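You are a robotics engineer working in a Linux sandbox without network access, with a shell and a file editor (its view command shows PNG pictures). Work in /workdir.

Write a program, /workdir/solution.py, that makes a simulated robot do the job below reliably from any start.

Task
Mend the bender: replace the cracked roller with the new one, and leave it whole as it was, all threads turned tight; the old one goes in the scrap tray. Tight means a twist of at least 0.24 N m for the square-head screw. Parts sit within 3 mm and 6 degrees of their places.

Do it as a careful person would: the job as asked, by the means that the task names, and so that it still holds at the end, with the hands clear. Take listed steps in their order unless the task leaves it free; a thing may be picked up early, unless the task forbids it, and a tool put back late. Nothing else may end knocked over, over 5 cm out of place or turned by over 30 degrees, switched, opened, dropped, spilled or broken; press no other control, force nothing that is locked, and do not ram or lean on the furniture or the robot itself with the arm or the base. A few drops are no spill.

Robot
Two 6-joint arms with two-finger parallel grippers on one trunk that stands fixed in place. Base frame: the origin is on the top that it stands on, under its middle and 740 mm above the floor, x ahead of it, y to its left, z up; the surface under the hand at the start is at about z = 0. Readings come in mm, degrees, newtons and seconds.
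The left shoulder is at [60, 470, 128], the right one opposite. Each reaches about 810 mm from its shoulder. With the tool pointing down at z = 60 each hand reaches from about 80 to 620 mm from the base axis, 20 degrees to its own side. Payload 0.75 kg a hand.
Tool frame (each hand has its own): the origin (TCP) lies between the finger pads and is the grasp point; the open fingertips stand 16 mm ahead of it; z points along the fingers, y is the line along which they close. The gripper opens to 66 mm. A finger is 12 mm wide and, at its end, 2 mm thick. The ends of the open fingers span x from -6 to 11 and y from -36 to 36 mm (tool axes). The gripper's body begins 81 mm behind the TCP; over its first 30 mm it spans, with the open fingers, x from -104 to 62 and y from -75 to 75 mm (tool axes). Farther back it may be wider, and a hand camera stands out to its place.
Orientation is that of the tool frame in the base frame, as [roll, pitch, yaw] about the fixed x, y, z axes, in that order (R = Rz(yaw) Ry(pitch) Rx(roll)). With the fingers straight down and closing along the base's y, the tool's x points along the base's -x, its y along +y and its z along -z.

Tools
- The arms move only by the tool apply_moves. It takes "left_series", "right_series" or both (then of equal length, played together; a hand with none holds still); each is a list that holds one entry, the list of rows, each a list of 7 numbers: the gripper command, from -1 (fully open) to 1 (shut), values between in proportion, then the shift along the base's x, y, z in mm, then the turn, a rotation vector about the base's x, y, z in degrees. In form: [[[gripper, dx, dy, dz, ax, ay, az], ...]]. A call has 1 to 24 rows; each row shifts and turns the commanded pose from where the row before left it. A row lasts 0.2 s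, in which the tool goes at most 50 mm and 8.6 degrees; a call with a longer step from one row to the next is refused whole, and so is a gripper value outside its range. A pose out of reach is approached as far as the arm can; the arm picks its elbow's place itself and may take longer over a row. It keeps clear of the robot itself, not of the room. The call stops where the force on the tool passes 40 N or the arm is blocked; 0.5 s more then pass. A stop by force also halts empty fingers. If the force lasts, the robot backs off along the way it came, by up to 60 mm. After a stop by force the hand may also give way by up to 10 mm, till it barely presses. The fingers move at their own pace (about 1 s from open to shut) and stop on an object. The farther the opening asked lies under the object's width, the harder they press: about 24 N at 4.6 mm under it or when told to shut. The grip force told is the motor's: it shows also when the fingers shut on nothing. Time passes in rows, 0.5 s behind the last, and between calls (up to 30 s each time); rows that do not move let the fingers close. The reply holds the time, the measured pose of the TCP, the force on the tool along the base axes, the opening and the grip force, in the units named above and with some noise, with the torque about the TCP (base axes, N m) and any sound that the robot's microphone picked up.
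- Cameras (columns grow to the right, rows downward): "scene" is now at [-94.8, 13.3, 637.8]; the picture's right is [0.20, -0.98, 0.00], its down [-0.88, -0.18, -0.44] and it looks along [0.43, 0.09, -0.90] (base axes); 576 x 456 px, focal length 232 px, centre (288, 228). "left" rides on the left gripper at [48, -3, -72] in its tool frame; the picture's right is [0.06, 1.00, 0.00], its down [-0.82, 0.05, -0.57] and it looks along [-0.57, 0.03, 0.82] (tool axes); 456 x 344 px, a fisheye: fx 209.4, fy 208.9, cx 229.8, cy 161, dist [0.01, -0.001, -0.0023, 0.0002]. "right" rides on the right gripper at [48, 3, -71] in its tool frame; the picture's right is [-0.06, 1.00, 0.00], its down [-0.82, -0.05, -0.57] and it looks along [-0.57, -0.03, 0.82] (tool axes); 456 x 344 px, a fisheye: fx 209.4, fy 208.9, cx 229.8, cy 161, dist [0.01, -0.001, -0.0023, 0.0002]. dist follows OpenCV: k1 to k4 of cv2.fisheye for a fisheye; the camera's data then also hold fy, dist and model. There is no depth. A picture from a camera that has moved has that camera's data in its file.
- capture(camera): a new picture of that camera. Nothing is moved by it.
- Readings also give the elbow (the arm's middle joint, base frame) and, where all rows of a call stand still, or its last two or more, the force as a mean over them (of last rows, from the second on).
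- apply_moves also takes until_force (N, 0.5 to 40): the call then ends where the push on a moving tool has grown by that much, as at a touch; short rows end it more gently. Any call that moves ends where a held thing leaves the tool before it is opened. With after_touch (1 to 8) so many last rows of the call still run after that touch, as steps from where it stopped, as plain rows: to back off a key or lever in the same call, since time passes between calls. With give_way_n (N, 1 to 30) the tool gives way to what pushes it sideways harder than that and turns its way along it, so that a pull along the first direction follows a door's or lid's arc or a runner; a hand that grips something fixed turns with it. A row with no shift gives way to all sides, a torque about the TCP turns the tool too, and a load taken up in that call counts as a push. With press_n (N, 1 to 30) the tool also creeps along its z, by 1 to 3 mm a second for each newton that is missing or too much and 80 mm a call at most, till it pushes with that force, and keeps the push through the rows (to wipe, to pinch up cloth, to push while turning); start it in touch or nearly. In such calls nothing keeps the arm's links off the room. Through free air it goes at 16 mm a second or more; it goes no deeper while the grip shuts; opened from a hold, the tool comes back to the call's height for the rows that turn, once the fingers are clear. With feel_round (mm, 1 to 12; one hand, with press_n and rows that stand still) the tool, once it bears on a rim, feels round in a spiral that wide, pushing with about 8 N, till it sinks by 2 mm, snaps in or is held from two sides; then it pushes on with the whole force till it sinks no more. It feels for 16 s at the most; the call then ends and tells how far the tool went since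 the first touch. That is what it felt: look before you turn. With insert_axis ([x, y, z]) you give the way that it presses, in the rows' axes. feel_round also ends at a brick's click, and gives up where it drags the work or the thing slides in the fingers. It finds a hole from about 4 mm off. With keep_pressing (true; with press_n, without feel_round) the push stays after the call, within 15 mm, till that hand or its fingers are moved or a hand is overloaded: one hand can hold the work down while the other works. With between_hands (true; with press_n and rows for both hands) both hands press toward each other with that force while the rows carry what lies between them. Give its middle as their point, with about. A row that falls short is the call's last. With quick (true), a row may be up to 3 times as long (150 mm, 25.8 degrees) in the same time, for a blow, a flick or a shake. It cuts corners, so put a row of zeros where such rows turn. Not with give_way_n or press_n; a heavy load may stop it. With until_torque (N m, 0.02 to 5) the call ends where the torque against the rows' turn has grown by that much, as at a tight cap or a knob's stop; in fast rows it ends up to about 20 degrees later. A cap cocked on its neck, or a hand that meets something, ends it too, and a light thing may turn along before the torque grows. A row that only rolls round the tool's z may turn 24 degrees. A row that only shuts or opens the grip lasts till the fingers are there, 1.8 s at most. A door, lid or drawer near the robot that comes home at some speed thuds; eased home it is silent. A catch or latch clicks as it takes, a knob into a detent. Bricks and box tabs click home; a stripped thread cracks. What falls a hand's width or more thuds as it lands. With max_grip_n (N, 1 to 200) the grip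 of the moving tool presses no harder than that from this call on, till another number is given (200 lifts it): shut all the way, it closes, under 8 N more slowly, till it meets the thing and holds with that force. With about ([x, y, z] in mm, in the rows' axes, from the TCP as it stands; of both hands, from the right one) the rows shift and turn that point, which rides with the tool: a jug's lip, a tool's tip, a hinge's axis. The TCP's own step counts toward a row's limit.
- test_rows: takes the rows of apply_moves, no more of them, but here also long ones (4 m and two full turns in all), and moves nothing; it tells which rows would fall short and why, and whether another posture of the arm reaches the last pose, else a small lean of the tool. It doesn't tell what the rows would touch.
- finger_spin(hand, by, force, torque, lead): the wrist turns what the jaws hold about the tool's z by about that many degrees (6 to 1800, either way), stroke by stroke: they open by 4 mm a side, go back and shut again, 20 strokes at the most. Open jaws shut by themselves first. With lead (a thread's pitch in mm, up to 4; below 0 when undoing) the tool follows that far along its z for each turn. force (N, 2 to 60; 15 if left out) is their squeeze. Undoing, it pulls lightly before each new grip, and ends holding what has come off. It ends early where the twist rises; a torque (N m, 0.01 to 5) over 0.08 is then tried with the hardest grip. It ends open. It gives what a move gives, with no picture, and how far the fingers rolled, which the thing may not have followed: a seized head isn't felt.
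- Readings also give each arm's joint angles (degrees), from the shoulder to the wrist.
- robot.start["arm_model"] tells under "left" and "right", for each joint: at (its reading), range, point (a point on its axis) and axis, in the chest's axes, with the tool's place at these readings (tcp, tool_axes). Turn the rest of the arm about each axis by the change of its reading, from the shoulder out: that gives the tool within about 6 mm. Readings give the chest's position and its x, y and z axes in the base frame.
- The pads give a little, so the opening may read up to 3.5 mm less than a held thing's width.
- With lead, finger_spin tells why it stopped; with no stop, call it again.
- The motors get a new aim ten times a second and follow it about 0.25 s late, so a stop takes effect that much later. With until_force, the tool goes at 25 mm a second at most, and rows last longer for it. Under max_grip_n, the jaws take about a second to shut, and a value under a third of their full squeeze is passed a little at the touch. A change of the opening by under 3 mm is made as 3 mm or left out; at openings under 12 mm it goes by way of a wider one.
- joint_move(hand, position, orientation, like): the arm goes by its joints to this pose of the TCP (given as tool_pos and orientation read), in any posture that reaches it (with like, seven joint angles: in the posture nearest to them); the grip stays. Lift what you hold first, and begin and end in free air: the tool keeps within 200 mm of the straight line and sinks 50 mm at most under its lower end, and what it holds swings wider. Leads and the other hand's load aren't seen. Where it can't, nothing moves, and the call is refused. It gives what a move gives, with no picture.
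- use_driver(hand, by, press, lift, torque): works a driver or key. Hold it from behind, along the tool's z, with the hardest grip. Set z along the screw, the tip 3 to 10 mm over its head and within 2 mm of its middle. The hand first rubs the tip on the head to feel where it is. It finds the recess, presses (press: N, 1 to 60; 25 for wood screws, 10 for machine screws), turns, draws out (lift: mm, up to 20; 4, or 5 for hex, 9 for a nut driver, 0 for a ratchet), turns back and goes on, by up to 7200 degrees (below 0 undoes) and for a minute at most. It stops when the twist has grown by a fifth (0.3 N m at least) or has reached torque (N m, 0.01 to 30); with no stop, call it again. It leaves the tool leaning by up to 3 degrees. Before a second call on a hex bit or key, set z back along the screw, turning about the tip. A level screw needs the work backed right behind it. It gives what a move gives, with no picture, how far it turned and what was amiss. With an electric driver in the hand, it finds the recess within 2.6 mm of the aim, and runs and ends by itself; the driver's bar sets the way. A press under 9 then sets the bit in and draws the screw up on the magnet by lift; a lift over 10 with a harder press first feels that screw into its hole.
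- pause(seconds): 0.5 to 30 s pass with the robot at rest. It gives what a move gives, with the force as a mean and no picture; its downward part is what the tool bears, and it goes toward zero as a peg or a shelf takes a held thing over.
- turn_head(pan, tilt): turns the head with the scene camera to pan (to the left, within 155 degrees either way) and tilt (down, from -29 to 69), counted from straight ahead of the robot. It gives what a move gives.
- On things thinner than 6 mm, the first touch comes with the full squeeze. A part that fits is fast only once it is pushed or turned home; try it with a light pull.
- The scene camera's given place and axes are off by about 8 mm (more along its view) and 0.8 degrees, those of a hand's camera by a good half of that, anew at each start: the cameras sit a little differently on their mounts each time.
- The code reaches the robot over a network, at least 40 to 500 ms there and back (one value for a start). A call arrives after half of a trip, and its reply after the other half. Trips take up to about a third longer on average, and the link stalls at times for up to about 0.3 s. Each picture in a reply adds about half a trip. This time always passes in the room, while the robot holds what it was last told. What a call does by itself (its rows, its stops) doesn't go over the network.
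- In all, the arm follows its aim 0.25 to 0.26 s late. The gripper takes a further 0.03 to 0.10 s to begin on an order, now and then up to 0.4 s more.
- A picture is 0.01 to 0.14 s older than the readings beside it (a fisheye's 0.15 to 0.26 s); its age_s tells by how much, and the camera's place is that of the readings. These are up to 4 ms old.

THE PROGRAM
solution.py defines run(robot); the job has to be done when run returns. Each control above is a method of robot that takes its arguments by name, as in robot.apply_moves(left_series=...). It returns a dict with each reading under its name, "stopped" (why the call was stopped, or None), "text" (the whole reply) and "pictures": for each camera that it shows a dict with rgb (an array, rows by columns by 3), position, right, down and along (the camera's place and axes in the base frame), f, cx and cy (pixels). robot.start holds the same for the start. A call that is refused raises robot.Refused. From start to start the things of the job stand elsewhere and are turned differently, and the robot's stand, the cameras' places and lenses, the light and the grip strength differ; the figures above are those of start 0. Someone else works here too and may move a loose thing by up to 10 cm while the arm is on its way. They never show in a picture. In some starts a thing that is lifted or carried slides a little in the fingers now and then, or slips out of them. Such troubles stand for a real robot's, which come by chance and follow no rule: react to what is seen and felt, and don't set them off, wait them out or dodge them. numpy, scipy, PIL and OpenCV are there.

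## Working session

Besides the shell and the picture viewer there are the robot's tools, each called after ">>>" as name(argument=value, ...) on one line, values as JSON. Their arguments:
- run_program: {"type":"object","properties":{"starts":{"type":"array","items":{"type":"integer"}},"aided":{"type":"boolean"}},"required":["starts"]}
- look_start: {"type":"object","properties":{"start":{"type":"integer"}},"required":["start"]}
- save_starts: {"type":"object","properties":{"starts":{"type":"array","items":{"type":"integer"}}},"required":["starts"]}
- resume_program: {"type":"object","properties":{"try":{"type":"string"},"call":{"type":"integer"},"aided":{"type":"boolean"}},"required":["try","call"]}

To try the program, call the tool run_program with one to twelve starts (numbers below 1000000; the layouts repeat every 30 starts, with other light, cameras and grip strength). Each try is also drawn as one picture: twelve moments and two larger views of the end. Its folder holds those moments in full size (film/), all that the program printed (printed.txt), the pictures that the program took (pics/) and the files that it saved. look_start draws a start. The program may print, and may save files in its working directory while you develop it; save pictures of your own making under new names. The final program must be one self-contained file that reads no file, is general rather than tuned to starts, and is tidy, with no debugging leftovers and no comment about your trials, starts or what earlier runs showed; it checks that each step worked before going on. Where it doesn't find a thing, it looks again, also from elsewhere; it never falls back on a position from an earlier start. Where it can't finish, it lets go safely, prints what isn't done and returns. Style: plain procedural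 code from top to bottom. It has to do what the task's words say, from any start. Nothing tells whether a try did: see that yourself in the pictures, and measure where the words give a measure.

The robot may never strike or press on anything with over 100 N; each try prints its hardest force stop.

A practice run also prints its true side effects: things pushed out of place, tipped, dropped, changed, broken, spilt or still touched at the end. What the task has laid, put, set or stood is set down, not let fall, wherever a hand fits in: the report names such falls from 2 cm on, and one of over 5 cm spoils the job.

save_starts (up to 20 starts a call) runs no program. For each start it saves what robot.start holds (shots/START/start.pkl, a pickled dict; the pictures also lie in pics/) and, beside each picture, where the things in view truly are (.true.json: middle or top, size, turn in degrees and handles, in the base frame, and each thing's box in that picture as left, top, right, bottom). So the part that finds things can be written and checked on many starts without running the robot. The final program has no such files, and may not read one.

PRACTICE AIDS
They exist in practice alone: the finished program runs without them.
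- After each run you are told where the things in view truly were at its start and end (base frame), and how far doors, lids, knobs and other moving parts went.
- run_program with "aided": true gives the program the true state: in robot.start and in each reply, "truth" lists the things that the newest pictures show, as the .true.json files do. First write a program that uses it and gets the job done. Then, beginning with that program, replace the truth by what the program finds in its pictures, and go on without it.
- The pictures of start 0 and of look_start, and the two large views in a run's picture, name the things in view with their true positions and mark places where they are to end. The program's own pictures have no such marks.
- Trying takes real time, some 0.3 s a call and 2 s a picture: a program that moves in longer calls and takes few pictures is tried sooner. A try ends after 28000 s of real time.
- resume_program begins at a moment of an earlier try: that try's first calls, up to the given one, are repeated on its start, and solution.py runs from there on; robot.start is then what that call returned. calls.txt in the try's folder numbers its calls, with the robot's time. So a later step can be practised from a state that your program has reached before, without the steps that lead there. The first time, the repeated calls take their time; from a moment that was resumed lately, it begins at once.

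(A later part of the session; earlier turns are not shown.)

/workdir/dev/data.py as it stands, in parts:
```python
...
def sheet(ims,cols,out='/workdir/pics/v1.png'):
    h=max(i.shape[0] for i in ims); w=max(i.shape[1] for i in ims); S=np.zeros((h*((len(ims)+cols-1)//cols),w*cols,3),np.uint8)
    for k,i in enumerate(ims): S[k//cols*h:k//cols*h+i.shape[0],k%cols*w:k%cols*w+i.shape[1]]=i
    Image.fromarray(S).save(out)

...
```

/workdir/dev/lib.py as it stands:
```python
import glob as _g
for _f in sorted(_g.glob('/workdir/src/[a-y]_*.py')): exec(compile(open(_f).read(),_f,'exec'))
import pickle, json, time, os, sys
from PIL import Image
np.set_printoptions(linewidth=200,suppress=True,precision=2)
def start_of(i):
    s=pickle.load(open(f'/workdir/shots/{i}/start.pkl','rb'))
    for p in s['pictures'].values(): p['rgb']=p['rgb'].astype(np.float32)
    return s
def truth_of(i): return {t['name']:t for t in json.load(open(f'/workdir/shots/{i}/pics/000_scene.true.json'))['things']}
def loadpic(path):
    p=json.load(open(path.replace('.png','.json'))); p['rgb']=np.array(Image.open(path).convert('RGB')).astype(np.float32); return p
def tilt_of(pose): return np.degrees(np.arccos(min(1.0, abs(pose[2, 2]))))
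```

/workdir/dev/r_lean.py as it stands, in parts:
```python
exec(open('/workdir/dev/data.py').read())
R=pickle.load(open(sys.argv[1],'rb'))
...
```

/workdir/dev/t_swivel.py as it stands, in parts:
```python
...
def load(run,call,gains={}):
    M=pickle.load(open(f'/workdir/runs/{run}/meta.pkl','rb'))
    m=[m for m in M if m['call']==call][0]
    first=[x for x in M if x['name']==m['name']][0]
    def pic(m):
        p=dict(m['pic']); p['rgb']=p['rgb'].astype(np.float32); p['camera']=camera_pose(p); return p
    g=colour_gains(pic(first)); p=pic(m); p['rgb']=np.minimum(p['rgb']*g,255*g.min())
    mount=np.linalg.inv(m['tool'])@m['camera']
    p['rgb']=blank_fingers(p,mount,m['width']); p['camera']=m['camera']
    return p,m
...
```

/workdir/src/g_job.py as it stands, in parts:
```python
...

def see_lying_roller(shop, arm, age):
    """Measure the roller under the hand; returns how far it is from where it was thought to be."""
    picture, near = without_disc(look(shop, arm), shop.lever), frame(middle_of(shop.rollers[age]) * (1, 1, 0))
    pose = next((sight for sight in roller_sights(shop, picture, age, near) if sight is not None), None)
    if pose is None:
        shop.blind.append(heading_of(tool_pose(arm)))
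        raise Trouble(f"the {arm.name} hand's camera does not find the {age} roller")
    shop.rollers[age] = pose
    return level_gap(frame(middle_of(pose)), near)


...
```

>>> run_program(starts=[300,301,302,303,304,305,306,307], aided=true)

```text
start 300: the program ran to its end; ended at 972 s after 677 calls; force stops 0; side effects: none; picture: runs/065_start300/film.png
truly, at the start (base frame, mm): new roller middle [196.0, -192.0, 11.0], turned 172.0 degrees; bending lever middle [305.0, -50.0, 32.0], turned -90.0 degrees; cover disc middle [305.0, 45.0, 51.0], turned -90.0 degrees; square-head screw middle [305.0, 45.0, 55.0], turned -90.0 degrees; cracked roller middle [305.0, 45.0, 23.0], turned -90.0 degrees; bender scrap top [226.0, 261.0, 4.0], turned -97.0 degrees; box key middle [345.0, -283.0, 63.0], turned -74.0 degrees; scrap tray middle [226.0, 261.0, 18.0], turned -97.0 degrees; key stand middle [345.0, -283.0, 14.0], turned -74.0 degrees; leaflet middle [609.0, -72.0, 133.0], turned -105.0 degrees
truly, at the end (base frame, mm): new roller middle [305.0, 45.0, 23.0], turned 17.0 degrees; bending lever middle [328.0, -54.0, 32.0], turned -119.0 degrees; cover disc middle [375.0, 30.0, 49.0], turned -119.0 degrees; square-head screw middle [375.0, 29.0, 53.0], turned -29.0 degrees; cracked roller middle [233.0, 257.0, 15.0], turned -125.0 degrees; bender scrap top [226.0, 261.0, 4.0], turned -97.0 degrees; box key middle [345.0, -283.0, 63.0], turned -74.0 degrees; scrap tray middle [226.0, 261.0, 18.0], turned -97.0 degrees; key stand middle [345.0, -283.0, 14.0], turned -74.0 degrees
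Setback: injected.
Setback: injected.
Setback: injected.
Setback: injected.
Setback: the left hand's camera does not find the new roller.
Setback: injected.
Setback: injected.
Setback: injected.

start 301: the program ran to its end; ended at 726 s after 507 calls; force stops 0; side effects: none; picture: runs/065_start301/film.png
truly, at the start (base frame, mm): new roller middle [112.0, -249.0, 11.0], turned -48.0 degrees; bending lever middle [205.0, -50.0, 32.0], turned -90.0 degrees; cover disc middle [205.0, 45.0, 51.0], turned -90.0 degrees; square-head screw middle [205.0, 45.0, 55.0], turned -90.0 degrees; cracked roller middle [205.0, 45.0, 23.0], turned -90.0 degrees; bender scrap top [140.0, 223.0, 4.0], turned -69.0 degrees; leaflet middle [502.0, 55.0, 133.0], turned -87.0 degrees; box key middle [224.0, -287.0, 63.0], turned -71.0 degrees; scrap tray middle [140.0, 223.0, 18.0], turned -69.0 degrees; key stand middle [224.0, -287.0, 14.0], turned -71.0 degrees
truly, at the end (base frame, mm): new roller middle [205.0, 45.0, 23.0], turned 155.0 degrees; bending lever middle [223.0, -52.0, 32.0], turned -127.0 degrees; cover disc middle [281.0, 25.0, 49.0], turned -127.0 degrees; square-head screw middle [281.0, 25.0, 53.0], turned -38.0 degrees; cracked roller middle [143.0, 229.0, 15.0], turned -168.0 degrees; bender scrap top [140.0, 223.0, 4.0], turned -69.0 degrees; box key middle [224.0, -287.0, 63.0], turned -71.0 degrees; key stand middle [224.0, -287.0, 14.0], turned -71.0 degrees; scrap tray middle [140.0, 223.0, 18.0], turned -69.0 degrees
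Setback: injected.
Setback: injected.
Setback: injected.
Setback: the left fingers stand on something.
Setback: injected.
Setback: injected.
Setback: injected.
Setback: injected.

start 302: the program ran to its end; ended at 1352 s after 827 calls; force stops 0; side effects: none; picture: runs/065_start302/film.png
truly, at the start (base frame, mm): new roller middle [204.0, -268.0, 11.0], turned 157.0 degrees; bending lever middle [205.0, 50.0, 32.0], turned -90.0 degrees; cover disc middle [205.0, 145.0, 51.0], turned -90.0 degrees; square-head screw middle [205.0, 145.0, 55.0], turned -90.0 degrees; cracked roller middle [205.0, 145.0, 23.0], turned -90.0 degrees; bender scrap top [306.0, 385.0, 4.0], turned -113.0 degrees; scrap tray middle [306.0, 385.0, 18.0], turned -113.0 degrees; reinforcing bar middle [245.0, -774.0, 17.0], turned -90.0 degrees; bar rack middle [245.0, -795.0, 10.0], turned -90.0 degrees; box key middle [194.0, -130.0, 63.0], turned -85.0 degrees; reinforcing bar middle [245.0, -816.0, 17.0], turned -90.0 degrees; key stand middle [194.0, -130.0, 14.0], turned -85.0 degrees
truly, at the end (base frame, mm): new roller middle [204.0, -268.0, 11.0], turned 157.0 degrees; bending lever middle [228.0, 50.0, 32.0], turned -119.0 degrees; cover disc middle [274.0, 133.0, 49.0], turned -119.0 degrees; square-head screw middle [274.0, 133.0, 53.0], turned -29.0 degrees; cracked roller middle [237.0, 175.0, 36.0], turned -50.0 degrees; bender scrap top [306.0, 385.0, 4.0], turned -113.0 degrees; scrap tray middle [306.0, 385.0, 18.0], turned -113.0 degrees; box key middle [194.0, -130.0, 63.0], turned -85.0 degrees; key stand middle [194.0, -130.0, 14.0], turned -85.0 degrees; reinforcing bar middle [245.0, -774.0, 17.0], turned -90.0 degrees
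Setback: injected.
Setback: injected.
Setback: injected.
Setback: no grip is found on the old roller.
Setback: no grip is found on the old roller.
Setback: no grip is found on the old roller.
Setback: no grip is found on the old roller.
Setback: no grip is found on the old roller.
Setback: no grip is found on the old roller.
Setback: no grip is found on the old roller.
Setback: no grip is found on the old roller.
Setback: no grip is found on the old roller.
Setback: no grip is found on the old roller.
Setback: no grip is found on the old roller.
Setback: no grip is found on the old roller.
Setback: no grip is found on the old roller.
Setback: no grip is found on the old roller.
Setback: no grip is found on the old roller.
Setback: no grip is found on the old roller.
Setback: no grip is found on the old roller.
Setback: no grip is found on the old roller.
Setback: no grip is found on the old roller.
Setback: no grip is found on the old roller.
NOT DONE put the cracked roller in the scrap tray

start 303: the program ran to its end; ended at 3068 s after 1846 calls; force stops 0; side effects: none; picture: runs/065_start303/film.png
truly, at the start (base frame, mm): new roller middle [400.0, -41.0, 11.0], turned 175.0 degrees; bending lever middle [305.0, 0.0, 32.0], turned -90.0 degrees; cover disc middle [305.0, 95.0, 51.0], turned -90.0 degrees; square-head screw middle [305.0, 95.0, 55.0], turned -90.0 degrees; cracked roller middle [305.0, 95.0, 23.0], turned -90.0 degrees; bender scrap top [418.0, 273.0, 4.0], turned -63.0 degrees; box key middle [346.0, -268.0, 63.0], turned -100.0 degrees; scrap tray middle [418.0, 273.0, 18.0], turned -63.0 degrees; key stand middle [346.0, -268.0, 14.0], turned -100.0 degrees; leaflet middle [636.0, 24.0, 133.0], turned -85.0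 degrees
truly, at the end (base frame, mm): new roller middle [269.0, 107.0, 37.0], turned 150.0 degrees; bending lever middle [328.0, -2.0, 32.0], turned -123.0 degrees; cover disc middle [379.0, 79.0, 49.0], turned -122.0 degrees; square-head screw middle [378.0, 79.0, 53.0], turned -31.0 degrees; cracked roller middle [417.0, 271.0, 15.0], turned -140.0 degrees; bender scrap top [418.0, 273.0, 4.0], turned -63.0 degrees; box key middle [346.0, -268.0, 63.0], turned -100.0 degrees; key stand middle [346.0, -268.0, 14.0], turned -100.0 degrees; scrap tray middle [418.0, 273.0, 18.0], turned -63.0 degrees
Setback: injected.
Setback: injected.
Setback: the left hand's camera does not find the old roller.
Setback: injected.
Setback: injected.
Setback: injected.
Setback: the right hand's camera does not find the new roller.
Setback: the left hand's camera does not find the new roller.
Setback: the left hand's camera does not find the new roller.
Setback: the right hand's camera does not find the new roller.
Setback: the left hand's camera does not find the new roller.
Setback: the left hand's camera does not find the new roller.
Setback: the right hand's camera does not find the new roller.
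Setback: the left hand's camera does not find the new roller.
Setback: the left hand's camera does not find the new roller.
Setback: the right hand's camera does not find the new roller.
Setback: injected.
Setback: no grip is found on the new roller.
Setback: no grip is found on the new roller.
Setback: no grip is found on the new roller.
Setback: no grip is found on the new roller.
Setback: no grip is found on the new roller.
Setback: no grip is found on the new roller.
Setback: no grip is found on the new roller.
Setback: no grip is found on the new roller.
Setback: no grip is found on the new roller.
Setback: no grip is found on the new roller.
Setback: no grip is found on the new roller.
Setback: no grip is found on the new roller.
Setback: no grip is found on the new roller.
Setback: no grip is found on the new roller.
NOT DONE fit the new roller

start 304: the program ran to its end; ended at 1543 s after 822 calls; force stops 0; side effects: none; picture: runs/065_start304/film.png
truly, at the start (base frame, mm): new roller middle [436.0, -82.0, 11.0], turned 44.0 degrees; bending lever middle [305.0, -50.0, 32.0], turned -90.0 degrees; cover disc middle [305.0, 45.0, 51.0], turned -90.0 degrees; square-head screw middle [305.0, 45.0, 55.0], turned -90.0 degrees; cracked roller middle [305.0, 45.0, 23.0], turned -90.0 degrees; bender scrap top [271.0, 241.0, 4.0], turned -106.0 degrees; scrap tray middle [271.0, 241.0, 18.0], turned -106.0 degrees; box key middle [311.0, -249.0, 63.0], turned -85.0 degrees; key stand middle [311.0, -249.0, 14.0], turned -85.0 degrees; leaflet middle [625.0, -45.0, 133.0], turned -98.0 degrees
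truly, at the end (base frame, mm): new roller middle [436.0, -82.0, 11.0], turned 44.0 degrees; bending lever middle [327.0, -54.0, 32.0], turned -119.0 degrees; cover disc middle [374.0, 30.0, 49.0], turned -118.0 degrees; square-head screw middle [374.0, 30.0, 53.0], turned -28.0 degrees; cracked roller middle [334.0, 63.0, 37.0], turned -52.0 degrees; bender scrap top [271.0, 241.0, 4.0], turned -106.0 degrees; box key middle [311.0, -249.0, 63.0], turned -85.0 degrees; scrap tray middle [271.0, 241.0, 18.0], turned -106.0 degrees; key stand middle [311.0, -249.0, 14.0], turned -85.0 degrees
Setback: the left jaws stand at 43.0 mm instead of 49.8 mm.
Setback: injected.
Setback: injected.
Setback: injected.
Setback: no grip is found on the old roller.
Setback: no grip is found on the old roller.
Setback: no grip is found on the old roller.
Setback: no grip is found on the old roller.
Setback: no grip is found on the old roller.
Setback: no grip is found on the old roller.
Setback: no grip is found on the old roller.
Setback: no grip is found on the old roller.
Setback: no grip is found on the old roller.
Setback: no grip is found on the old roller.
Setback: no grip is found on the old roller.
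Setback: no grip is found on the old roller.
Setback: no grip is found on the old roller.
Setback: no grip is found on the old roller.
Setback: no grip is found on the old roller.
Setback: no grip is found on the old roller.
Setback: no grip is found on the old roller.
Setback: no grip is found on the old roller.
Setback: no grip is found on the old roller.
Setback: no grip is found on the old roller.
NOT DONE put the cracked roller in the scrap tray

start 305: the program ran to its end; ended at 2180 s after 1241 calls; force stops 0; side effects: none; picture: runs/065_start305/film.png
truly, at the start (base frame, mm): new roller middle [317.0, 40.0, 11.0], turned 141.0 degrees; bending lever middle [205.0, -50.0, 32.0], turned -90.0 degrees; cover disc middle [205.0, 45.0, 51.0], turned -90.0 degrees; square-head screw middle [205.0, 45.0, 55.0], turned -90.0 degrees; cracked roller middle [205.0, 45.0, 23.0], turned -90.0 degrees; bender scrap top [321.0, 252.0, 4.0], turned -96.0 degrees; box key middle [321.0, -145.0, 63.0], turned -101.0 degrees; key stand middle [321.0, -145.0, 14.0], turned -101.0 degrees; leaflet middle [554.0, 18.0, 133.0], turned -95.0 degrees; scrap tray middle [321.0, 252.0, 18.0], turned -96.0 degrees
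truly, at the end (base frame, mm): new roller middle [317.0, 40.0, 11.0], turned 141.0 degrees; bending lever middle [228.0, -54.0, 32.0], turned -120.0 degrees; cover disc middle [275.0, 30.0, 49.0], turned -119.0 degrees; square-head screw middle [275.0, 29.0, 53.0], turned -29.0 degrees; cracked roller middle [223.0, 12.0, 37.0], turned -165.0 degrees; bender scrap top [321.0, 252.0, 4.0], turned -96.0 degrees; scrap tray middle [321.0, 252.0, 18.0], turned -96.0 degrees; box key middle [321.0, -145.0, 63.0], turned -101.0 degrees; key stand middle [321.0, -145.0, 14.0], turned -101.0 degrees
Setback: injected.
Setback: no grip is found on the old roller.
Setback: no grip is found on the old roller.
Setback: no grip is found on the old roller.
Setback: no grip is found on the old roller.
Setback: no grip is found on the old roller.
Setback: no grip is found on the old roller.
Setback: no grip is found on the old roller.
Setback: no grip is found on the old roller.
Setback: no grip is found on the old roller.
Setback: no grip is found on the old roller.
Setback: no grip is found on the old roller.
Setback: no grip is found on the old roller.
Setback: no grip is found on the old roller.
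Setback: no grip is found on the old roller.
Setback: no grip is found on the old roller.
Setback: no grip is found on the old roller.
Setback: no grip is found on the old roller.
Setback: no grip is found on the old roller.
Setback: no grip is found on the old roller.
Setback: no grip is found on the old roller.
Setback: no grip is found on the old roller.
Setback: no grip is found on the old roller.
Setback: no grip is found on the old roller.
NOT DONE put the cracked roller in the scrap tray

start 306: the program ran to its end; ended at 1438 s after 775 calls; force stops 0; side effects: none; picture: runs/065_start306/film.png
truly, at the start (base frame, mm): new roller middle [66.0, -100.0, 11.0], turned -13.0 degrees; bending lever middle [305.0, -50.0, 32.0], turned -90.0 degrees; cover disc middle [305.0, 45.0, 51.0], turned -90.0 degrees; square-head screw middle [305.0, 45.0, 55.0], turned -90.0 degrees; cracked roller middle [305.0, 45.0, 23.0], turned -90.0 degrees; bender scrap top [433.0, 220.0, 4.0], turned -100.0 degrees; scrap tray middle [433.0, 220.0, 18.0], turned -100.0 degrees; box key middle [266.0, -319.0, 63.0], turned -113.0 degrees; leaflet middle [631.0, -122.0, 133.0], turned -79.0 degrees; key stand middle [266.0, -319.0, 14.0], turned -113.0 degrees
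truly, at the end (base frame, mm): new roller middle [66.0, -100.0, 11.0], turned -13.0 degrees; bending lever middle [328.0, -54.0, 32.0], turned -119.0 degrees; cover disc middle [375.0, 30.0, 49.0], turned -119.0 degrees; square-head screw middle [374.0, 30.0, 53.0], turned -29.0 degrees; cracked roller middle [269.0, -80.0, 37.0], turned 156.0 degrees; bender scrap top [433.0, 220.0, 4.0], turned -100.0 degrees; box key middle [266.0, -319.0, 63.0], turned -113.0 degrees; key stand middle [266.0, -319.0, 14.0], turned -113.0 degrees; scrap tray middle [433.0, 220.0, 18.0], turned -100.0 degrees
Setback: injected.
Setback: injected.
Setback: no grip is found on the old roller.
Setback: no grip is found on the old roller.
Setback: no grip is found on the old roller.
Setback: no grip is found on the old roller.
Setback: no grip is found on the old roller.
Setback: no grip is found on the old roller.
Setback: no grip is found on the old roller.
Setback: no grip is found on the old roller.
Setback: no grip is found on the old roller.
Setback: no grip is found on the old roller.
Setback: no grip is found on the old roller.
Setback: no grip is found on the old roller.
Setback: no grip is found on the old roller.
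Setback: no grip is found on the old roller.
Setback: no grip is found on the old roller.
Setback: no grip is found on the old roller.
Setback: no grip is found on the old roller.
Setback: no grip is found on the old roller.
Setback: no grip is found on the old roller.
Setback: no grip is found on the old roller.
Setback: no grip is found on the old roller.
NOT DONE put the cracked roller in the scrap tray

start 307: the program ran to its end; ended at 1365 s after 921 calls; force stops 0; side effects: none; picture: runs/065_start307/film.png
truly, at the start (base frame, mm): new roller middle [134.0, -153.0, 11.0], turned -30.0 degrees; bending lever middle [255.0, -100.0, 32.0], turned -90.0 degrees; cover disc middle [255.0, -5.0, 51.0], turned -90.0 degrees; square-head screw middle [255.0, -5.0, 55.0], turned -90.0 degrees; cracked roller middle [255.0, -5.0, 23.0], turned -90.0 degrees; bender scrap top [243.0, 267.0, 4.0], turned -75.0 degrees; box key middle [275.0, -282.0, 63.0], turned -119.0 degrees; leaflet middle [519.0, 47.0, 133.0], turned -97.0 degrees; key stand middle [275.0, -282.0, 14.0], turned -119.0 degrees; scrap tray middle [243.0, 267.0, 18.0], turned -75.0 degrees
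truly, at the end (base frame, mm): new roller middle [255.0, -5.0, 23.0], turned 43.0 degrees; bending lever middle [280.0, -102.0, 32.0], turned -120.0 degrees; cover disc middle [327.0, -17.0, 49.0], turned -112.0 degrees; square-head screw middle [327.0, -18.0, 53.0], turned -21.0 degrees; cracked roller middle [254.0, 255.0, 15.0], turned 74.0 degrees; bender scrap top [243.0, 267.0, 4.0], turned -75.0 degrees; box key middle [275.0, -282.0, 63.0], turned -119.0 degrees; scrap tray middle [243.0, 267.0, 18.0], turned -75.0 degrees; key stand middle [275.0, -282.0, 14.0], turned -119.0 degrees
Setback: injected.
Setback: injected.
Setback: injected.
Setback: injected.
Setback: injected.
Setback: injected.
Setback: the right fingers stand on something.
Setback: the right fingers stand on something.
Setback: the right fingers stand on something.
Setback: the right fingers stand on something.
Setback: the right fingers stand on something.
Setback: the right fingers stand on something.
Setback: injected.
```

```bash
cd /workdir; for s in 300 301 302 303 304 305 306 307; do echo == $s; grep "LIES\|TAKEN" runs/065_start$s/log.txt | cut -c1-110; done; for s in 302 304 305 306; do echo == $s; grep -v " spot " runs/065_start$s/log.txt | tac | sed '/LIES/q' | tac | grep " see \|TROUBLE" | head -14 | cut -c1-150; done
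```

```text
== 300
#124 193s TAKEN old tilt 1 [left [308.4  45.1  35.5] z[-0.1  0.1] h150 F[ 2. -4.  0.] M0.03 w49.7]
#132 206s LIES old tray [245.0, 401.0, 11.0] yaw 82.0 tilt 180
#156 232s TAKEN old tilt 2 [left [245.2 399.6  22.8] z[-0.3 -0. ] h105 F[ 2. -1.  0.] M-0.01 w49.3]
#165 246s LIES old post [295.0, 11.0, 37.0] yaw 144.0 tilt 90
#190 287s TAKEN old tilt 90 [right [299.   14.6  43.4] z[0.  0.1] h-135 F[-2. -3.  0.] M0.00 w47.9]
#219 322s TAKEN old tilt 1 [left [187.6   0.5  23.7] z[-0.  -0.2] h120 F[ 0. -4.  3.] M0.03 w49.7]
#227 333s LIES old post [331.0, 35.0, 57.0] yaw -105.0 tilt 2
#288 402s TAKEN new tilt 1 [right [ 197.  -196.    22.6] z[-0.2 -0.3] h-120 F[ 1.  0. -0.] M0.02 w49.3]
#296 415s LIES new post [323.0, 21.0, 38.0] yaw 115.0 tilt 52
#420 612s TAKEN new tilt 54 [left [324.4  22.8  47. ] z[-0.2 -0.2] h-30 F[ 2. -3.  0.] M-0.01 w48.3]
#447 648s TAKEN new tilt 1 [right [186.6  -3.7  23.4] z[-0.2 -0.4] h-135 F[-0. -2. -0.] M0.00 w47.9]
#456 659s LIES new post [289.0, 19.0, 38.0] yaw -144.0 tilt 50
#489 708s TAKEN new tilt 51 [right [291.4  20.   47.2] z[ 0.  -0.3] h-120 F[-1. -3. -1.] M0.00 w47.9]
#517 745s TAKEN new tilt 2 [left [186.8  -1.6  24.2] z[-0.2 -0. ] h135 F[-1.  2. -0.] M0.00 w47.9]
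#525 755s LIES new post [267.0, 65.0, 37.0] yaw -138.0 tilt 90
#591 859s TAKEN new tilt 90 [left [272.8  58.8  44.4] z[-0.1  0.1] h135 F[-0. -1.  0.] M0.01 w49.0]
#619 895s TAKEN new tilt 1 [right [182.7   8.5  21.9] z[0.1 0.1] h-120 F[-0. -3. -0.] M0.01 w47.9]
#628 905s LIES new edge [211.0, -6.0, 11.0] yaw -149.0 tilt 180
== 301
#121 195s TAKEN old tilt 1 [left [210.9  45.4  34.2] z[-0.8  0.8] h150 F[ 1. -3. -0.] M0.02 w49.7]
#129 206s LIES old post [224.0, 87.0, 36.0] yaw 178.0 tilt 90
#153 245s TAKEN old tilt 90 [left [232.4  92.4  44.2] z[-0.1 -0. ] h-90 F[ 0.  2. -1.] M0.02 w48.4]
#182 291s TAKEN old tilt 1 [right [344.2  -0.1  23.8] z[-0.1 -0.2] h-30 F[-1. -2. -0.] M0.00 w48.1]
#191 304s LIES old edge [99.0, -17.0, 11.0] yaw -57.0 tilt 0
#211 326s TAKEN old tilt 1 [right [104.5 -16.8  22.9] z[-0.2 -0.2] h-165 F[-0. -2.  0.] M0.02 w48.6]
#219 340s LIES old post [242.0, 57.0, 36.0] yaw 93.0 tilt 90
#340 509s TAKEN new tilt 1 [right [ 112.6 -248.2   21.8] z[-0.2 -0. ] h-45 F[ 0.  2. -0.] M-0.06 w49.7]
#349 521s LIES new edge [126.0, -16.0, 19.0] yaw -110.0 tilt 20
#371 546s TAKEN new tilt 7 [right [129.  -15.7  32.3] z[-0.4  0. ] h180 F[0. 3. 0.] M0.00 w48.9]
#379 558s LIES new edge [127.0, 19.0, 19.0] yaw -37.0 tilt 20
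#400 582s TAKEN new tilt 7 [right [128.8  19.7  34.2] z[-0.3 -0. ] h-180 F[-0.  2. -0.] M-0.02 w49.4]
#408 594s LIES new edge [120.0, -21.0, 18.0] yaw 56.0 tilt 17
#428 620s TAKEN new tilt 20 [right [125.3 -22.8  29. ] z[-0.5 -0.3] h-180 F[0. 1. 0.] M-0.05 w49.7]
#457 660s TAKEN new tilt 1 [left [328.3 -20.6  22.9] z[-0.1  0.1] h120 F[ 1. -4.  1.] M0.00 w49.1]
#466 672s LIES new post [188.0, -2.0, 23.0] yaw 109.0 tilt 180
== 302
#118 195s TAKEN old tilt 1 [left [210.7 146.1  34.9] z[-1.   1.1] h150 F[-1.  1.  0.] M0.01 w49.5]
#126 205s LIES old post [190.0, 119.0, 38.0] yaw -78.0 tilt 51
#159 253s TAKEN old tilt 90 [left [194.6 123.5  42.2] z[-0.2  0.2] h60 F[1. 0. 2.] M-0.03 w49.8]
#188 296s TAKEN old tilt 1 [left [327.2  19.6  22.8] z[-0.  -0.1] h30 F[ 2. -2.  1.] M-0.02 w47.9]
#197 311s LIES old post [232.0, 146.0, 57.0] yaw 14.0 tilt 3
#223 343s TAKEN old tilt 3 [left [236.6 147.7  68.6] z[0.  0.2] h150 F[-1.  1.  0.] M0.02 w47.9]
#231 354s LIES old post [237.0, 175.0, 36.0] yaw -50.0 tilt 90
== 303
#116 201s TAKEN old tilt 1 [left [309.9  95.8  34.2] z[-0.   0.2] h150 F[ 2. -2.  0.] M0.01 w49.7]
#124 212s LIES old edge [228.0, 21.0, 19.0] yaw -135.0 tilt 21
#145 238s TAKEN old tilt 6 [left [228.8  23.1  31.3] z[0.  0.1] h-180 F[ 1. -1. -0.] M-0.01 w48.0]
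#153 249s LIES old stop [288.0, 154.0, 35.0] yaw 161.0 tilt 36
#177 286s TAKEN old tilt 35 [left [290.8 156.3  40.5] z[-0.3  0.1] h165 F[ 1. -2.  0.] M0.02 w51.4]
#221 346s TAKEN old tilt 1 [left [178.  153.3  23.2] z[-0.1  0.3] h90 F[ 0. -0. -0.] M0.00 w49.2]
#229 357s LIES old post [256.0, 110.0, 37.0] yaw -66.0 tilt 90
#327 498s TAKEN new tilt 1 [right [396.7 -36.6  23. ] z[0.1 0.1] h-0 F[4. 5. 1.] M0.01 w49.4]
#336 513s LIES new rest [266.0, 44.0, 23.0] yaw -20.0 tilt 180
#357 542s TAKEN new tilt 4 [left [266.8  42.7  33.8] z[ 0.3 -0.2] h90 F[ 0. -1. -0.] M0.00 w48.7]
#365 554s LIES new post [311.0, 21.0, 37.0] yaw -118.0 tilt 90
#903 1474s TAKEN new tilt 90 [left [308.1  24.   50.6] z[-0.1 -0.4] h-30 F[ 0. -0.  1.] M-0.02 w49.7]
#931 1517s TAKEN new tilt 2 [left [195.8  19.3  23. ] z[-0.4  0.3] h-180 F[-1.  4. -0.] M-0.03 w48.2]
#939 1528s LIES new post [269.0, 107.0, 37.0] yaw 150.0 tilt 90
== 304
#123 230s TAKEN old tilt 1 [left [306.9  44.4  34.4] z[-0.1  0.1] h150 F[ 3. -5.  3.] M0.01 w49.7]
#147 267s TAKEN old tilt 0 [left [304.7  46.   33. ] z[ 0.9 -0.6] h120 F[ 4. -6.  4.] M0.00 w49.7]
#156 282s LIES old tray [398.0, 210.0, 11.0] yaw -155.0 tilt 180
#187 329s TAKEN old tilt 2 [left [452.7 182.3  24.1] z[ 0.1 -0.2] h30 F[ 2. -1.  0.] M0.03 w49.6]
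#196 345s LIES old edge [223.0, 11.0, 18.0] yaw -79.0 tilt 162
#217 375s TAKEN old tilt 7 [left [222.9   5.8  32. ] z[ 0.4 -0.5] h180 F[-0.  0.  0.] M-0.01 w48.2]
#226 389s LIES old post [334.0, 63.0, 37.0] yaw -52.0 tilt 90
== 305
#136 238s TAKEN old tilt 0 [left [207.8  46.   35.4] z[0.1 0.1] h150 F[ 1. -6.  3.] M0.04 w49.7]
#145 250s LIES old post [223.0, 12.0, 37.0] yaw -165.0 tilt 90
== 306
#124 239s TAKEN old tilt 1 [left [307.3  45.5  35. ] z[0.4 0.5] h150 F[ 2. -3.  1.] M0.03 w49.6]
#132 255s LIES old tray [529.0, 209.0, 24.0] yaw -104.0 tilt 90
#151 292s TAKEN old tilt 90 [left [532.3 206.9  35.3] z[ 0.  -0.1] h165 F[ 5. -1.  2.] M-0.03 w48.3]
#183 344s TAKEN old tilt 1 [right [190.4   3.7  25.4] z[-0.2 -0.1] h-120 F[0. 0. 0.] M-0.04 w49.6]
#192 358s LIES old rest [269.0, -80.0, 37.0] yaw 156.0 tilt 41
== 307
#120 190s TAKEN old tilt 1 [left [258.   -5.4  35. ] z[-0.3  0.3] h150 F[-0. -0. -0.] M0.00 w49.6]
#129 204s LIES old tray [241.0, 274.0, 15.0] yaw 135.0 tilt 180
#150 224s TAKEN old tilt 2 [left [241.5 276.4  26.1] z[-0.1  0.2] h-165 F[ 1. -0. -0.] M0.02 w49.6]
#158 236s LIES old stop [252.0, 59.0, 36.0] yaw 118.0 tilt 90
#186 279s TAKEN old tilt 90 [left [247.9  57.8  45.8] z[ 0. -0.] h30 F[ 1. -2.  0.] M-0.02 w48.1]
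#215 317s TAKEN old tilt 1 [right [133.5  17.1  23.2] z[-0.2  0.2] h-120 F[1. 4. 1.] M-0.01 w49.6]
#224 328s LIES old post [206.0, -44.0, 23.0] yaw 27.0 tilt 180
#281 390s TAKEN new tilt 0 [right [ 134.8 -153.9   21.7] z[-0.1 -0.2] h-150 F[ 0.  1. -0.] M-0.01 w49.6]
#289 401s LIES new post [228.0, -81.0, 23.0] yaw -27.0 tilt 180
#314 431s TAKEN new tilt 0 [right [225.6 -78.5  35.4] z[-0.2  0.2] h-45 F[1. 3. 2.] M0.00 w48.3]
#323 444s LIES new rest [238.0, -134.0, 55.0] yaw -107.0 tilt 154
#349 477s TAKEN new tilt 8 [right [ 238.6 -136.    63. ] z[-0.3 -0.5] h150 F[ 0.  1. -0.] M0.03 w48.1]
#358 493s LIES new post [281.0, -9.0, 37.0] yaw 102.0 tilt 90
#815 1220s TAKEN new tilt 90 [right [287.8  -7.6  44.7] z[-0.1  0.2] h180 F[1. 2. 0.] M0.02 w48.6]
#845 1262s TAKEN new tilt 3 [left [144.8 -17.9  21.8] z[-0.   0.1] h165 F[-0.  0. -0.] M0.02 w49.4]
#854 1273s LIES new post [245.0, 57.0, 33.0] yaw -119.0 tilt 28
== 302
#231 354s TROUBLE injected ['faulty:160']
#244 367s  see old [40.4 31.2 12.1] 0.19 0.13 err [  8.4   1.2 -12.9] tilt 0.2/90
#244 367s  see old [17.3 13.2 28.6] -1.00 0.30 err [-7.4 -9.5 -3.6] tilt 69.5/90
#244 367s  see old [40.4 31.2 12.1] 0.19 0.13 err [  8.4   1.2 -12.9] tilt 0.2/90
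#244 367s  see old [22.8 22.2 37. ] 0.86 40.00 err [-0.8 -0.7  1. ] tilt 90.0/90
#249 377s  see old [36.8 32.2 14.1] 0.21 0.19 err [  4.8   2.1 -10.9] tilt 0.4/90
#249 377s  see old [39.  34.  22.6] -1.00 0.36 err [ 0.9 -0.8 -5.5] tilt 44.8/90
#249 377s  see old [36.8 32.2 14.1] 0.21 0.19 err [  4.8   2.1 -10.9] tilt 0.4/90
#249 377s  see old [23.5 21.5 37. ] 0.82 40.00 err [-0.1 -1.5  1. ] tilt 90.0/90
#253 384s  see old [ 25.3  27.5 -13.3] 0.21 0.21 err [ -6.8  -2.7 -38.3] tilt 0.9/90
#253 384s  see old [16.7 16.8 27.7] -1.00 0.35 err [-7.4 -7.2 -3.7] tilt 65.1/90
#253 384s  see old [ 25.3  27.5 -13.3] 0.21 0.21 err [ -6.8  -2.7 -38.3] tilt 0.9/90
#253 384s  see old [23.5 21.5 37. ] 0.82 40.00 err [-0.1 -1.5  1. ] tilt 90.0/90
#257 390s  see old [35.  30.8 15.5] 0.21 0.17 err [ 3.   0.7 -9.5] tilt 0.3/90
== 304
#226 389s TROUBLE injected ['faulty:160']
#240 409s  see old [ 38.9   8.  -12.3] 0.19 0.17 err [  9.9 -10.3 -38.3] tilt 1.1/90
#240 409s  see old [40.8 22.9 22.9] -1.00 0.27 err [ 4.3  0.8 -7.1] tilt 50.4/90
#240 409s  see old [ 38.9   8.  -12.3] 0.19 0.17 err [  9.9 -10.3 -38.3] tilt 1.1/90
#240 409s  see old [19.5 12.  37. ] 0.89 40.00 err [-0.8  0.8  0. ] tilt 90.0/90
#245 419s  see old [31.1 19.  15.1] 0.20 0.14 err [  2.    0.9 -10.9] tilt 0.1/90
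#245 419s  see old [35.7 22.7 25. ] -1.00 0.37 err [ 0.6  0.  -4.1] tilt 44.4/90
#245 419s  see old [31.1 19.  15.1] 0.20 0.14 err [  2.    0.9 -10.9] tilt 0.1/90
#245 419s  see old [19.3 10.6 37. ] 0.83 40.00 err [-1.  -0.6  0. ] tilt 90.0/90
#249 427s  see old [32.1 19.6 15.7] 0.23 0.18 err [  3.1   1.5 -10.3] tilt 0.2/90
#249 427s  see old [35.8 22.5 24.3] -1.00 0.34 err [ 0.7 -0.1 -4.8] tilt 44.2/90
#249 427s  see old [32.1 19.6 15.7] 0.23 0.18 err [  3.1   1.5 -10.3] tilt 0.2/90
#249 427s  see old [19.3 10.6 37. ] 0.83 40.00 err [-1.  -0.6  0. ] tilt 90.0/90
#253 435s  see old [33.4 20.5 15. ] 0.21 0.19 err [  4.4   2.5 -11. ] tilt 0.1/90
== 305
#145 250s TROUBLE injected ['faulty:160']
#175 296s  see old [ 14.2 -26.4  -9.5] 0.27 0.31 err [ -3.8   6.8 -35.5] tilt 0.7/90
#175 296s  see old [ 17.  -45.9  31.6] -1.00 0.37 err [-0.7 -6.8  3.8] tilt 33.6/90
#175 296s  see old [ 14.2 -26.4  -9.5] 0.27 0.31 err [ -3.8   6.8 -35.5] tilt 0.7/90
#175 296s  see old [ 19.8 -44.2  37. ] 0.74 105.00 err [-1.  -0.5  0. ] tilt 90.0/90
#181 309s  see old [ 17.5 -30.   20.8] 0.25 0.18 err [-0.5  3.  -5.2] tilt 0.2/90
#181 309s  see old [ 16.  -24.2  29.8] -1.00 0.34 err [-0.   1.2  0.5] tilt 45.6/90
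#181 309s  see old [ 17.5 -30.   20.8] 0.25 0.18 err [-0.5  3.  -5.2] tilt 0.2/90
#181 309s  see old [ 21.3 -45.9  37. ] 0.85 105.00 err [ 0.5 -2.2  0. ] tilt 90.0/90
#185 316s  see old [ 17.6 -30.7  19.5] 0.23 0.17 err [-0.4  2.2 -6.5] tilt 0.9/90
#185 316s  see old [ 16.2 -24.2  27.5] -1.00 0.35 err [ 0.1  1.1 -1.9] tilt 46.1/90
#185 316s  see old [ 17.6 -30.7  19.5] 0.23 0.17 err [-0.4  2.2 -6.5] tilt 0.9/90
#185 316s  see old [ 21.3 -45.9  37. ] 0.87 105.00 err [ 0.5 -2.2  0. ] tilt 90.0/90
#189 323s  see old [ 16.7 -26.1  22.1] 0.26 0.16 err [-1.3  6.9 -3.9] tilt 0.1/90
== 306
#192 358s TROUBLE injected ['faulty:160']
#204 377s  see old [ -38.8 -126.6   23.5] 0.69 0.39 err [-2.7 -1.9 -2.5] tilt 1.7/41
#204 377s  see old [ -31.1 -120.5   27.4] -1.00 0.74 err [-0.9 -0.  -1.5] tilt 42.4/41
#209 386s  see old [ -40.1 -126.7    6.2] 0.77 0.53 err [ -3.4  -1.4 -19.8] tilt 3.6/41
#209 386s  see old [ -30.9 -120.7   27.5] -1.00 0.81 err [-1.  -0.2 -1.5] tilt 43.3/41
#213 393s  see old [ -40.6 -126.4    7.2] 0.78 0.54 err [ -3.8  -1.1 -18.8] tilt 4.5/41
#213 393s  see old [ -30.8 -120.7   27.1] -1.00 0.81 err [-0.9 -0.1 -1.8] tilt 42.8/41
#217 401s  see old [ -39.3 -127.    20.6] 0.75 0.47 err [-3.1 -1.9 -5.4] tilt 0.8/41
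#217 401s  see old [ -30.8 -120.8   27.2] -1.00 0.79 err [-0.9 -0.2 -1.8] tilt 43.2/41
#221 408s  see old [ -38.4 -125.9    0.5] 0.75 0.53 err [ -2.2  -0.8 -25.5] tilt 1.4/41
#221 408s  see old [ -30.8 -120.6   26.9] -1.00 0.73 err [-0.8 -0.2 -2. ] tilt 43.0/41
#221 408s TROUBLE no grip is found on the old roller ['faulty:140', 'go_over_roller:457']
#231 426s  see old [ -39.8 -126.6   19.8] 0.68 0.36 err [-3.7 -1.9 -6.2] tilt 1.5/41
#231 426s  see old [ -31.1 -120.4   27.7] -1.00 0.80 err [-1.   0.1 -1.2] tilt 42.3/41
```

```bash
cd /workdir && cat > dev/t_show.py <<'E'
exec(open('/workdir/dev/data.py').read())
ims=[]
for a in sys.argv[1:]:
    run,call=a.split(':'); call=int(call)
    M=pickle.load(open(f'/workdir/runs/{run}/meta.pkl','rb'))
    m=[m for m in M if m['call']>=call and 'see_lying_roller' in m['stack']][0]
    im=cv2.resize(m['pic']['rgb'][0:260,70:390],None,fx=1.05,fy=1.05); cv2.putText(im,f"{run} {m['call']}",(4,14),0,.45,(255,255,0),1); ims.append(im)
sheet(ims,4)
E
python3 dev/t_show.py 065_start302:253 065_start304:249 065_start305:185 065_start306:213 065_start303:366 065_start303:450 065_start303:940 065_start303:965 065_start307:380 065_start307:460 065_start301:235 065_start300:297; for x in "303 365 470" "303 939 985" "307 358 440" "301 219 300" "300 296 420"; do set -- $x; echo == $1; awk -v a=$2 -v b=$3 '{n=substr($1,2)+0; if(n>=a&&n<=b) print}' runs/065_start$1/log.txt | grep " see \|TROUBLE\|gain\|spot new [^N]" | grep -v " 0\.[12][0-9] 0\.[0-9][0-9] err\|-1.00 0\.[1-4]" | head -12 | cut -c1-150; done
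```

```text
== 303
#365 554s TROUBLE injected ['faulty:160']
#408 623s gain 0.6256785 [316.  15.  40.]
#414 633s  see new [ 14.4 -78.   37. ] 0.44 160.00 err [-1.9 -0.3  0. ] tilt 90.0/90
#414 633s TROUBLE the right hand's camera does not find the new roller ['faulty:140', 'go_over_roller:448', 'see_lying_roller:431']
#456 703s gain 0.7129249 [316.  15.  40.]
#461 711s  see new [-12.5 -91.2  47.5] -1.00 0.59 err [ -9.2 -22.6  12.9] tilt 77.5/90
#461 711s  see new [  -3.  -121.6   37. ] 0.43 75.00 err [ -6.1 -36.9   0. ] tilt 90.0/90
#461 711s TROUBLE the left hand's camera does not find the new roller ['faulty:140', 'go_over_roller:448', 'see_lying_roller:431']
== 303
#939 1528s TROUBLE injected ['faulty:160']
#982 1598s gain 0.77544516 [286. 114.  40.]
== 307
#358 493s TROUBLE injected ['faulty:160']
#402 559s gain 0.7017406 [286.  -6.  40.]
#406 567s  see new [17.4 -5.9 37. ] 0.67 10.00 err [2.3 0.  0. ] tilt 90.0/90
#411 575s  see new [18.4 -5.6 37. ] 0.66 15.00 err [3.  1.2 0. ] tilt 90.0/90
#415 581s  see new [18.2 -4.7 37. ] 0.64 10.00 err [3.  1.2 0. ] tilt 90.0/90
#419 588s  see new [19.6 -6.3 37. ] 0.59 15.00 err [4.2 0.5 0. ] tilt 90.0/90
#422 595s TROUBLE the right fingers stand on something ['faulty:141', 'take_roller:478', 'come_down:32']
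== 301
#219 340s TROUBLE injected ['faulty:160']
#228 346s spot new [ 118. -254.    0.] 0.0
#234 356s  see old [27.4 12.8 37. ] 0.88 5.00 err [1.4 1.7 1. ] tilt 90.0/90
#239 365s  see old [28.7 11.1 37. ] 0.74 10.00 err [2.5 0.9 1. ] tilt 90.0/90
#242 371s  see old [38.6 11.3 22.6] 0.37 0.23 err [ 1.6 -0.6 -2.4] tilt 0.9/90
#242 371s  see old [38.6 11.3 22.6] 0.37 0.23 err [ 1.6 -0.6 -2.4] tilt 0.9/90
#242 371s  see old [32.8 10.7 37. ] 0.65 10.00 err [6.6 0.6 1. ] tilt 90.0/90
#245 378s TROUBLE the left fingers stand on something ['faulty:137', 'scrap_old_roller:545', 'take_roller:478', 'come_down:32']
#256 386s spot new [ 118. -254.    0.] 0.0
#260 395s  see old [27.4 12.8 37. ] 0.90 5.00 err [1.4 1.7 1. ] tilt 90.0/90
#265 403s  see old [29.6 11.  37. ] 0.75 5.00 err [ 3.5 -0.1  1. ] tilt 90.0/90
#268 409s  see old [39.7 11.4 23.2] 0.38 0.24 err [ 2.3 -0.7 -1.8] tilt 1.8/90
== 300
#296 415s TROUBLE injected ['faulty:160']
#339 479s gain 0.95167845 [325.  15.  40.]
#344 487s  see new [  9.9 -19.4  37. ] 0.57 60.00 err [-2.5 14.1 -1. ] tilt 90.0/52
#349 495s  see new [ 23.8 -19.7  38.2] 0.33 0.27 err [ 5.9  4.5 11.2] tilt 1.0/52
#349 495s  see new [ 23.8 -19.7  38.2] 0.33 0.27 err [ 5.9  4.5 11.2] tilt 1.0/52
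#349 495s  see new [ -4.7 -16.2  37. ] 0.55 10.00 err [-11.9   9.5  -1. ] tilt 90.0/52
#353 504s  see new [ -7.9 -14.2  37. ] 0.57 0.00 err [-14.9   9.6  -1. ] tilt 90.0/52
#353 504s TROUBLE the left hand's camera does not find the new roller ['faulty:140', 'go_over_roller:448', 'see_lying_roller:431']
#395 570s gain 0.9477801 [325.  15.  40.]
#401 578s  see new [  8.5 -19.7  37. ] 0.57 60.00 err [-3.8 13.7 -1. ] tilt 90.0/52
#405 586s  see new [ 20.5 -21.   29.4] 0.34 0.24 err [2.7 3.1 2.4] tilt 1.3/52
#405 586s  see new [ 20.5 -21.   29.4] 0.34 0.24 err [2.7 3.1 2.4] tilt 1.3/52
```

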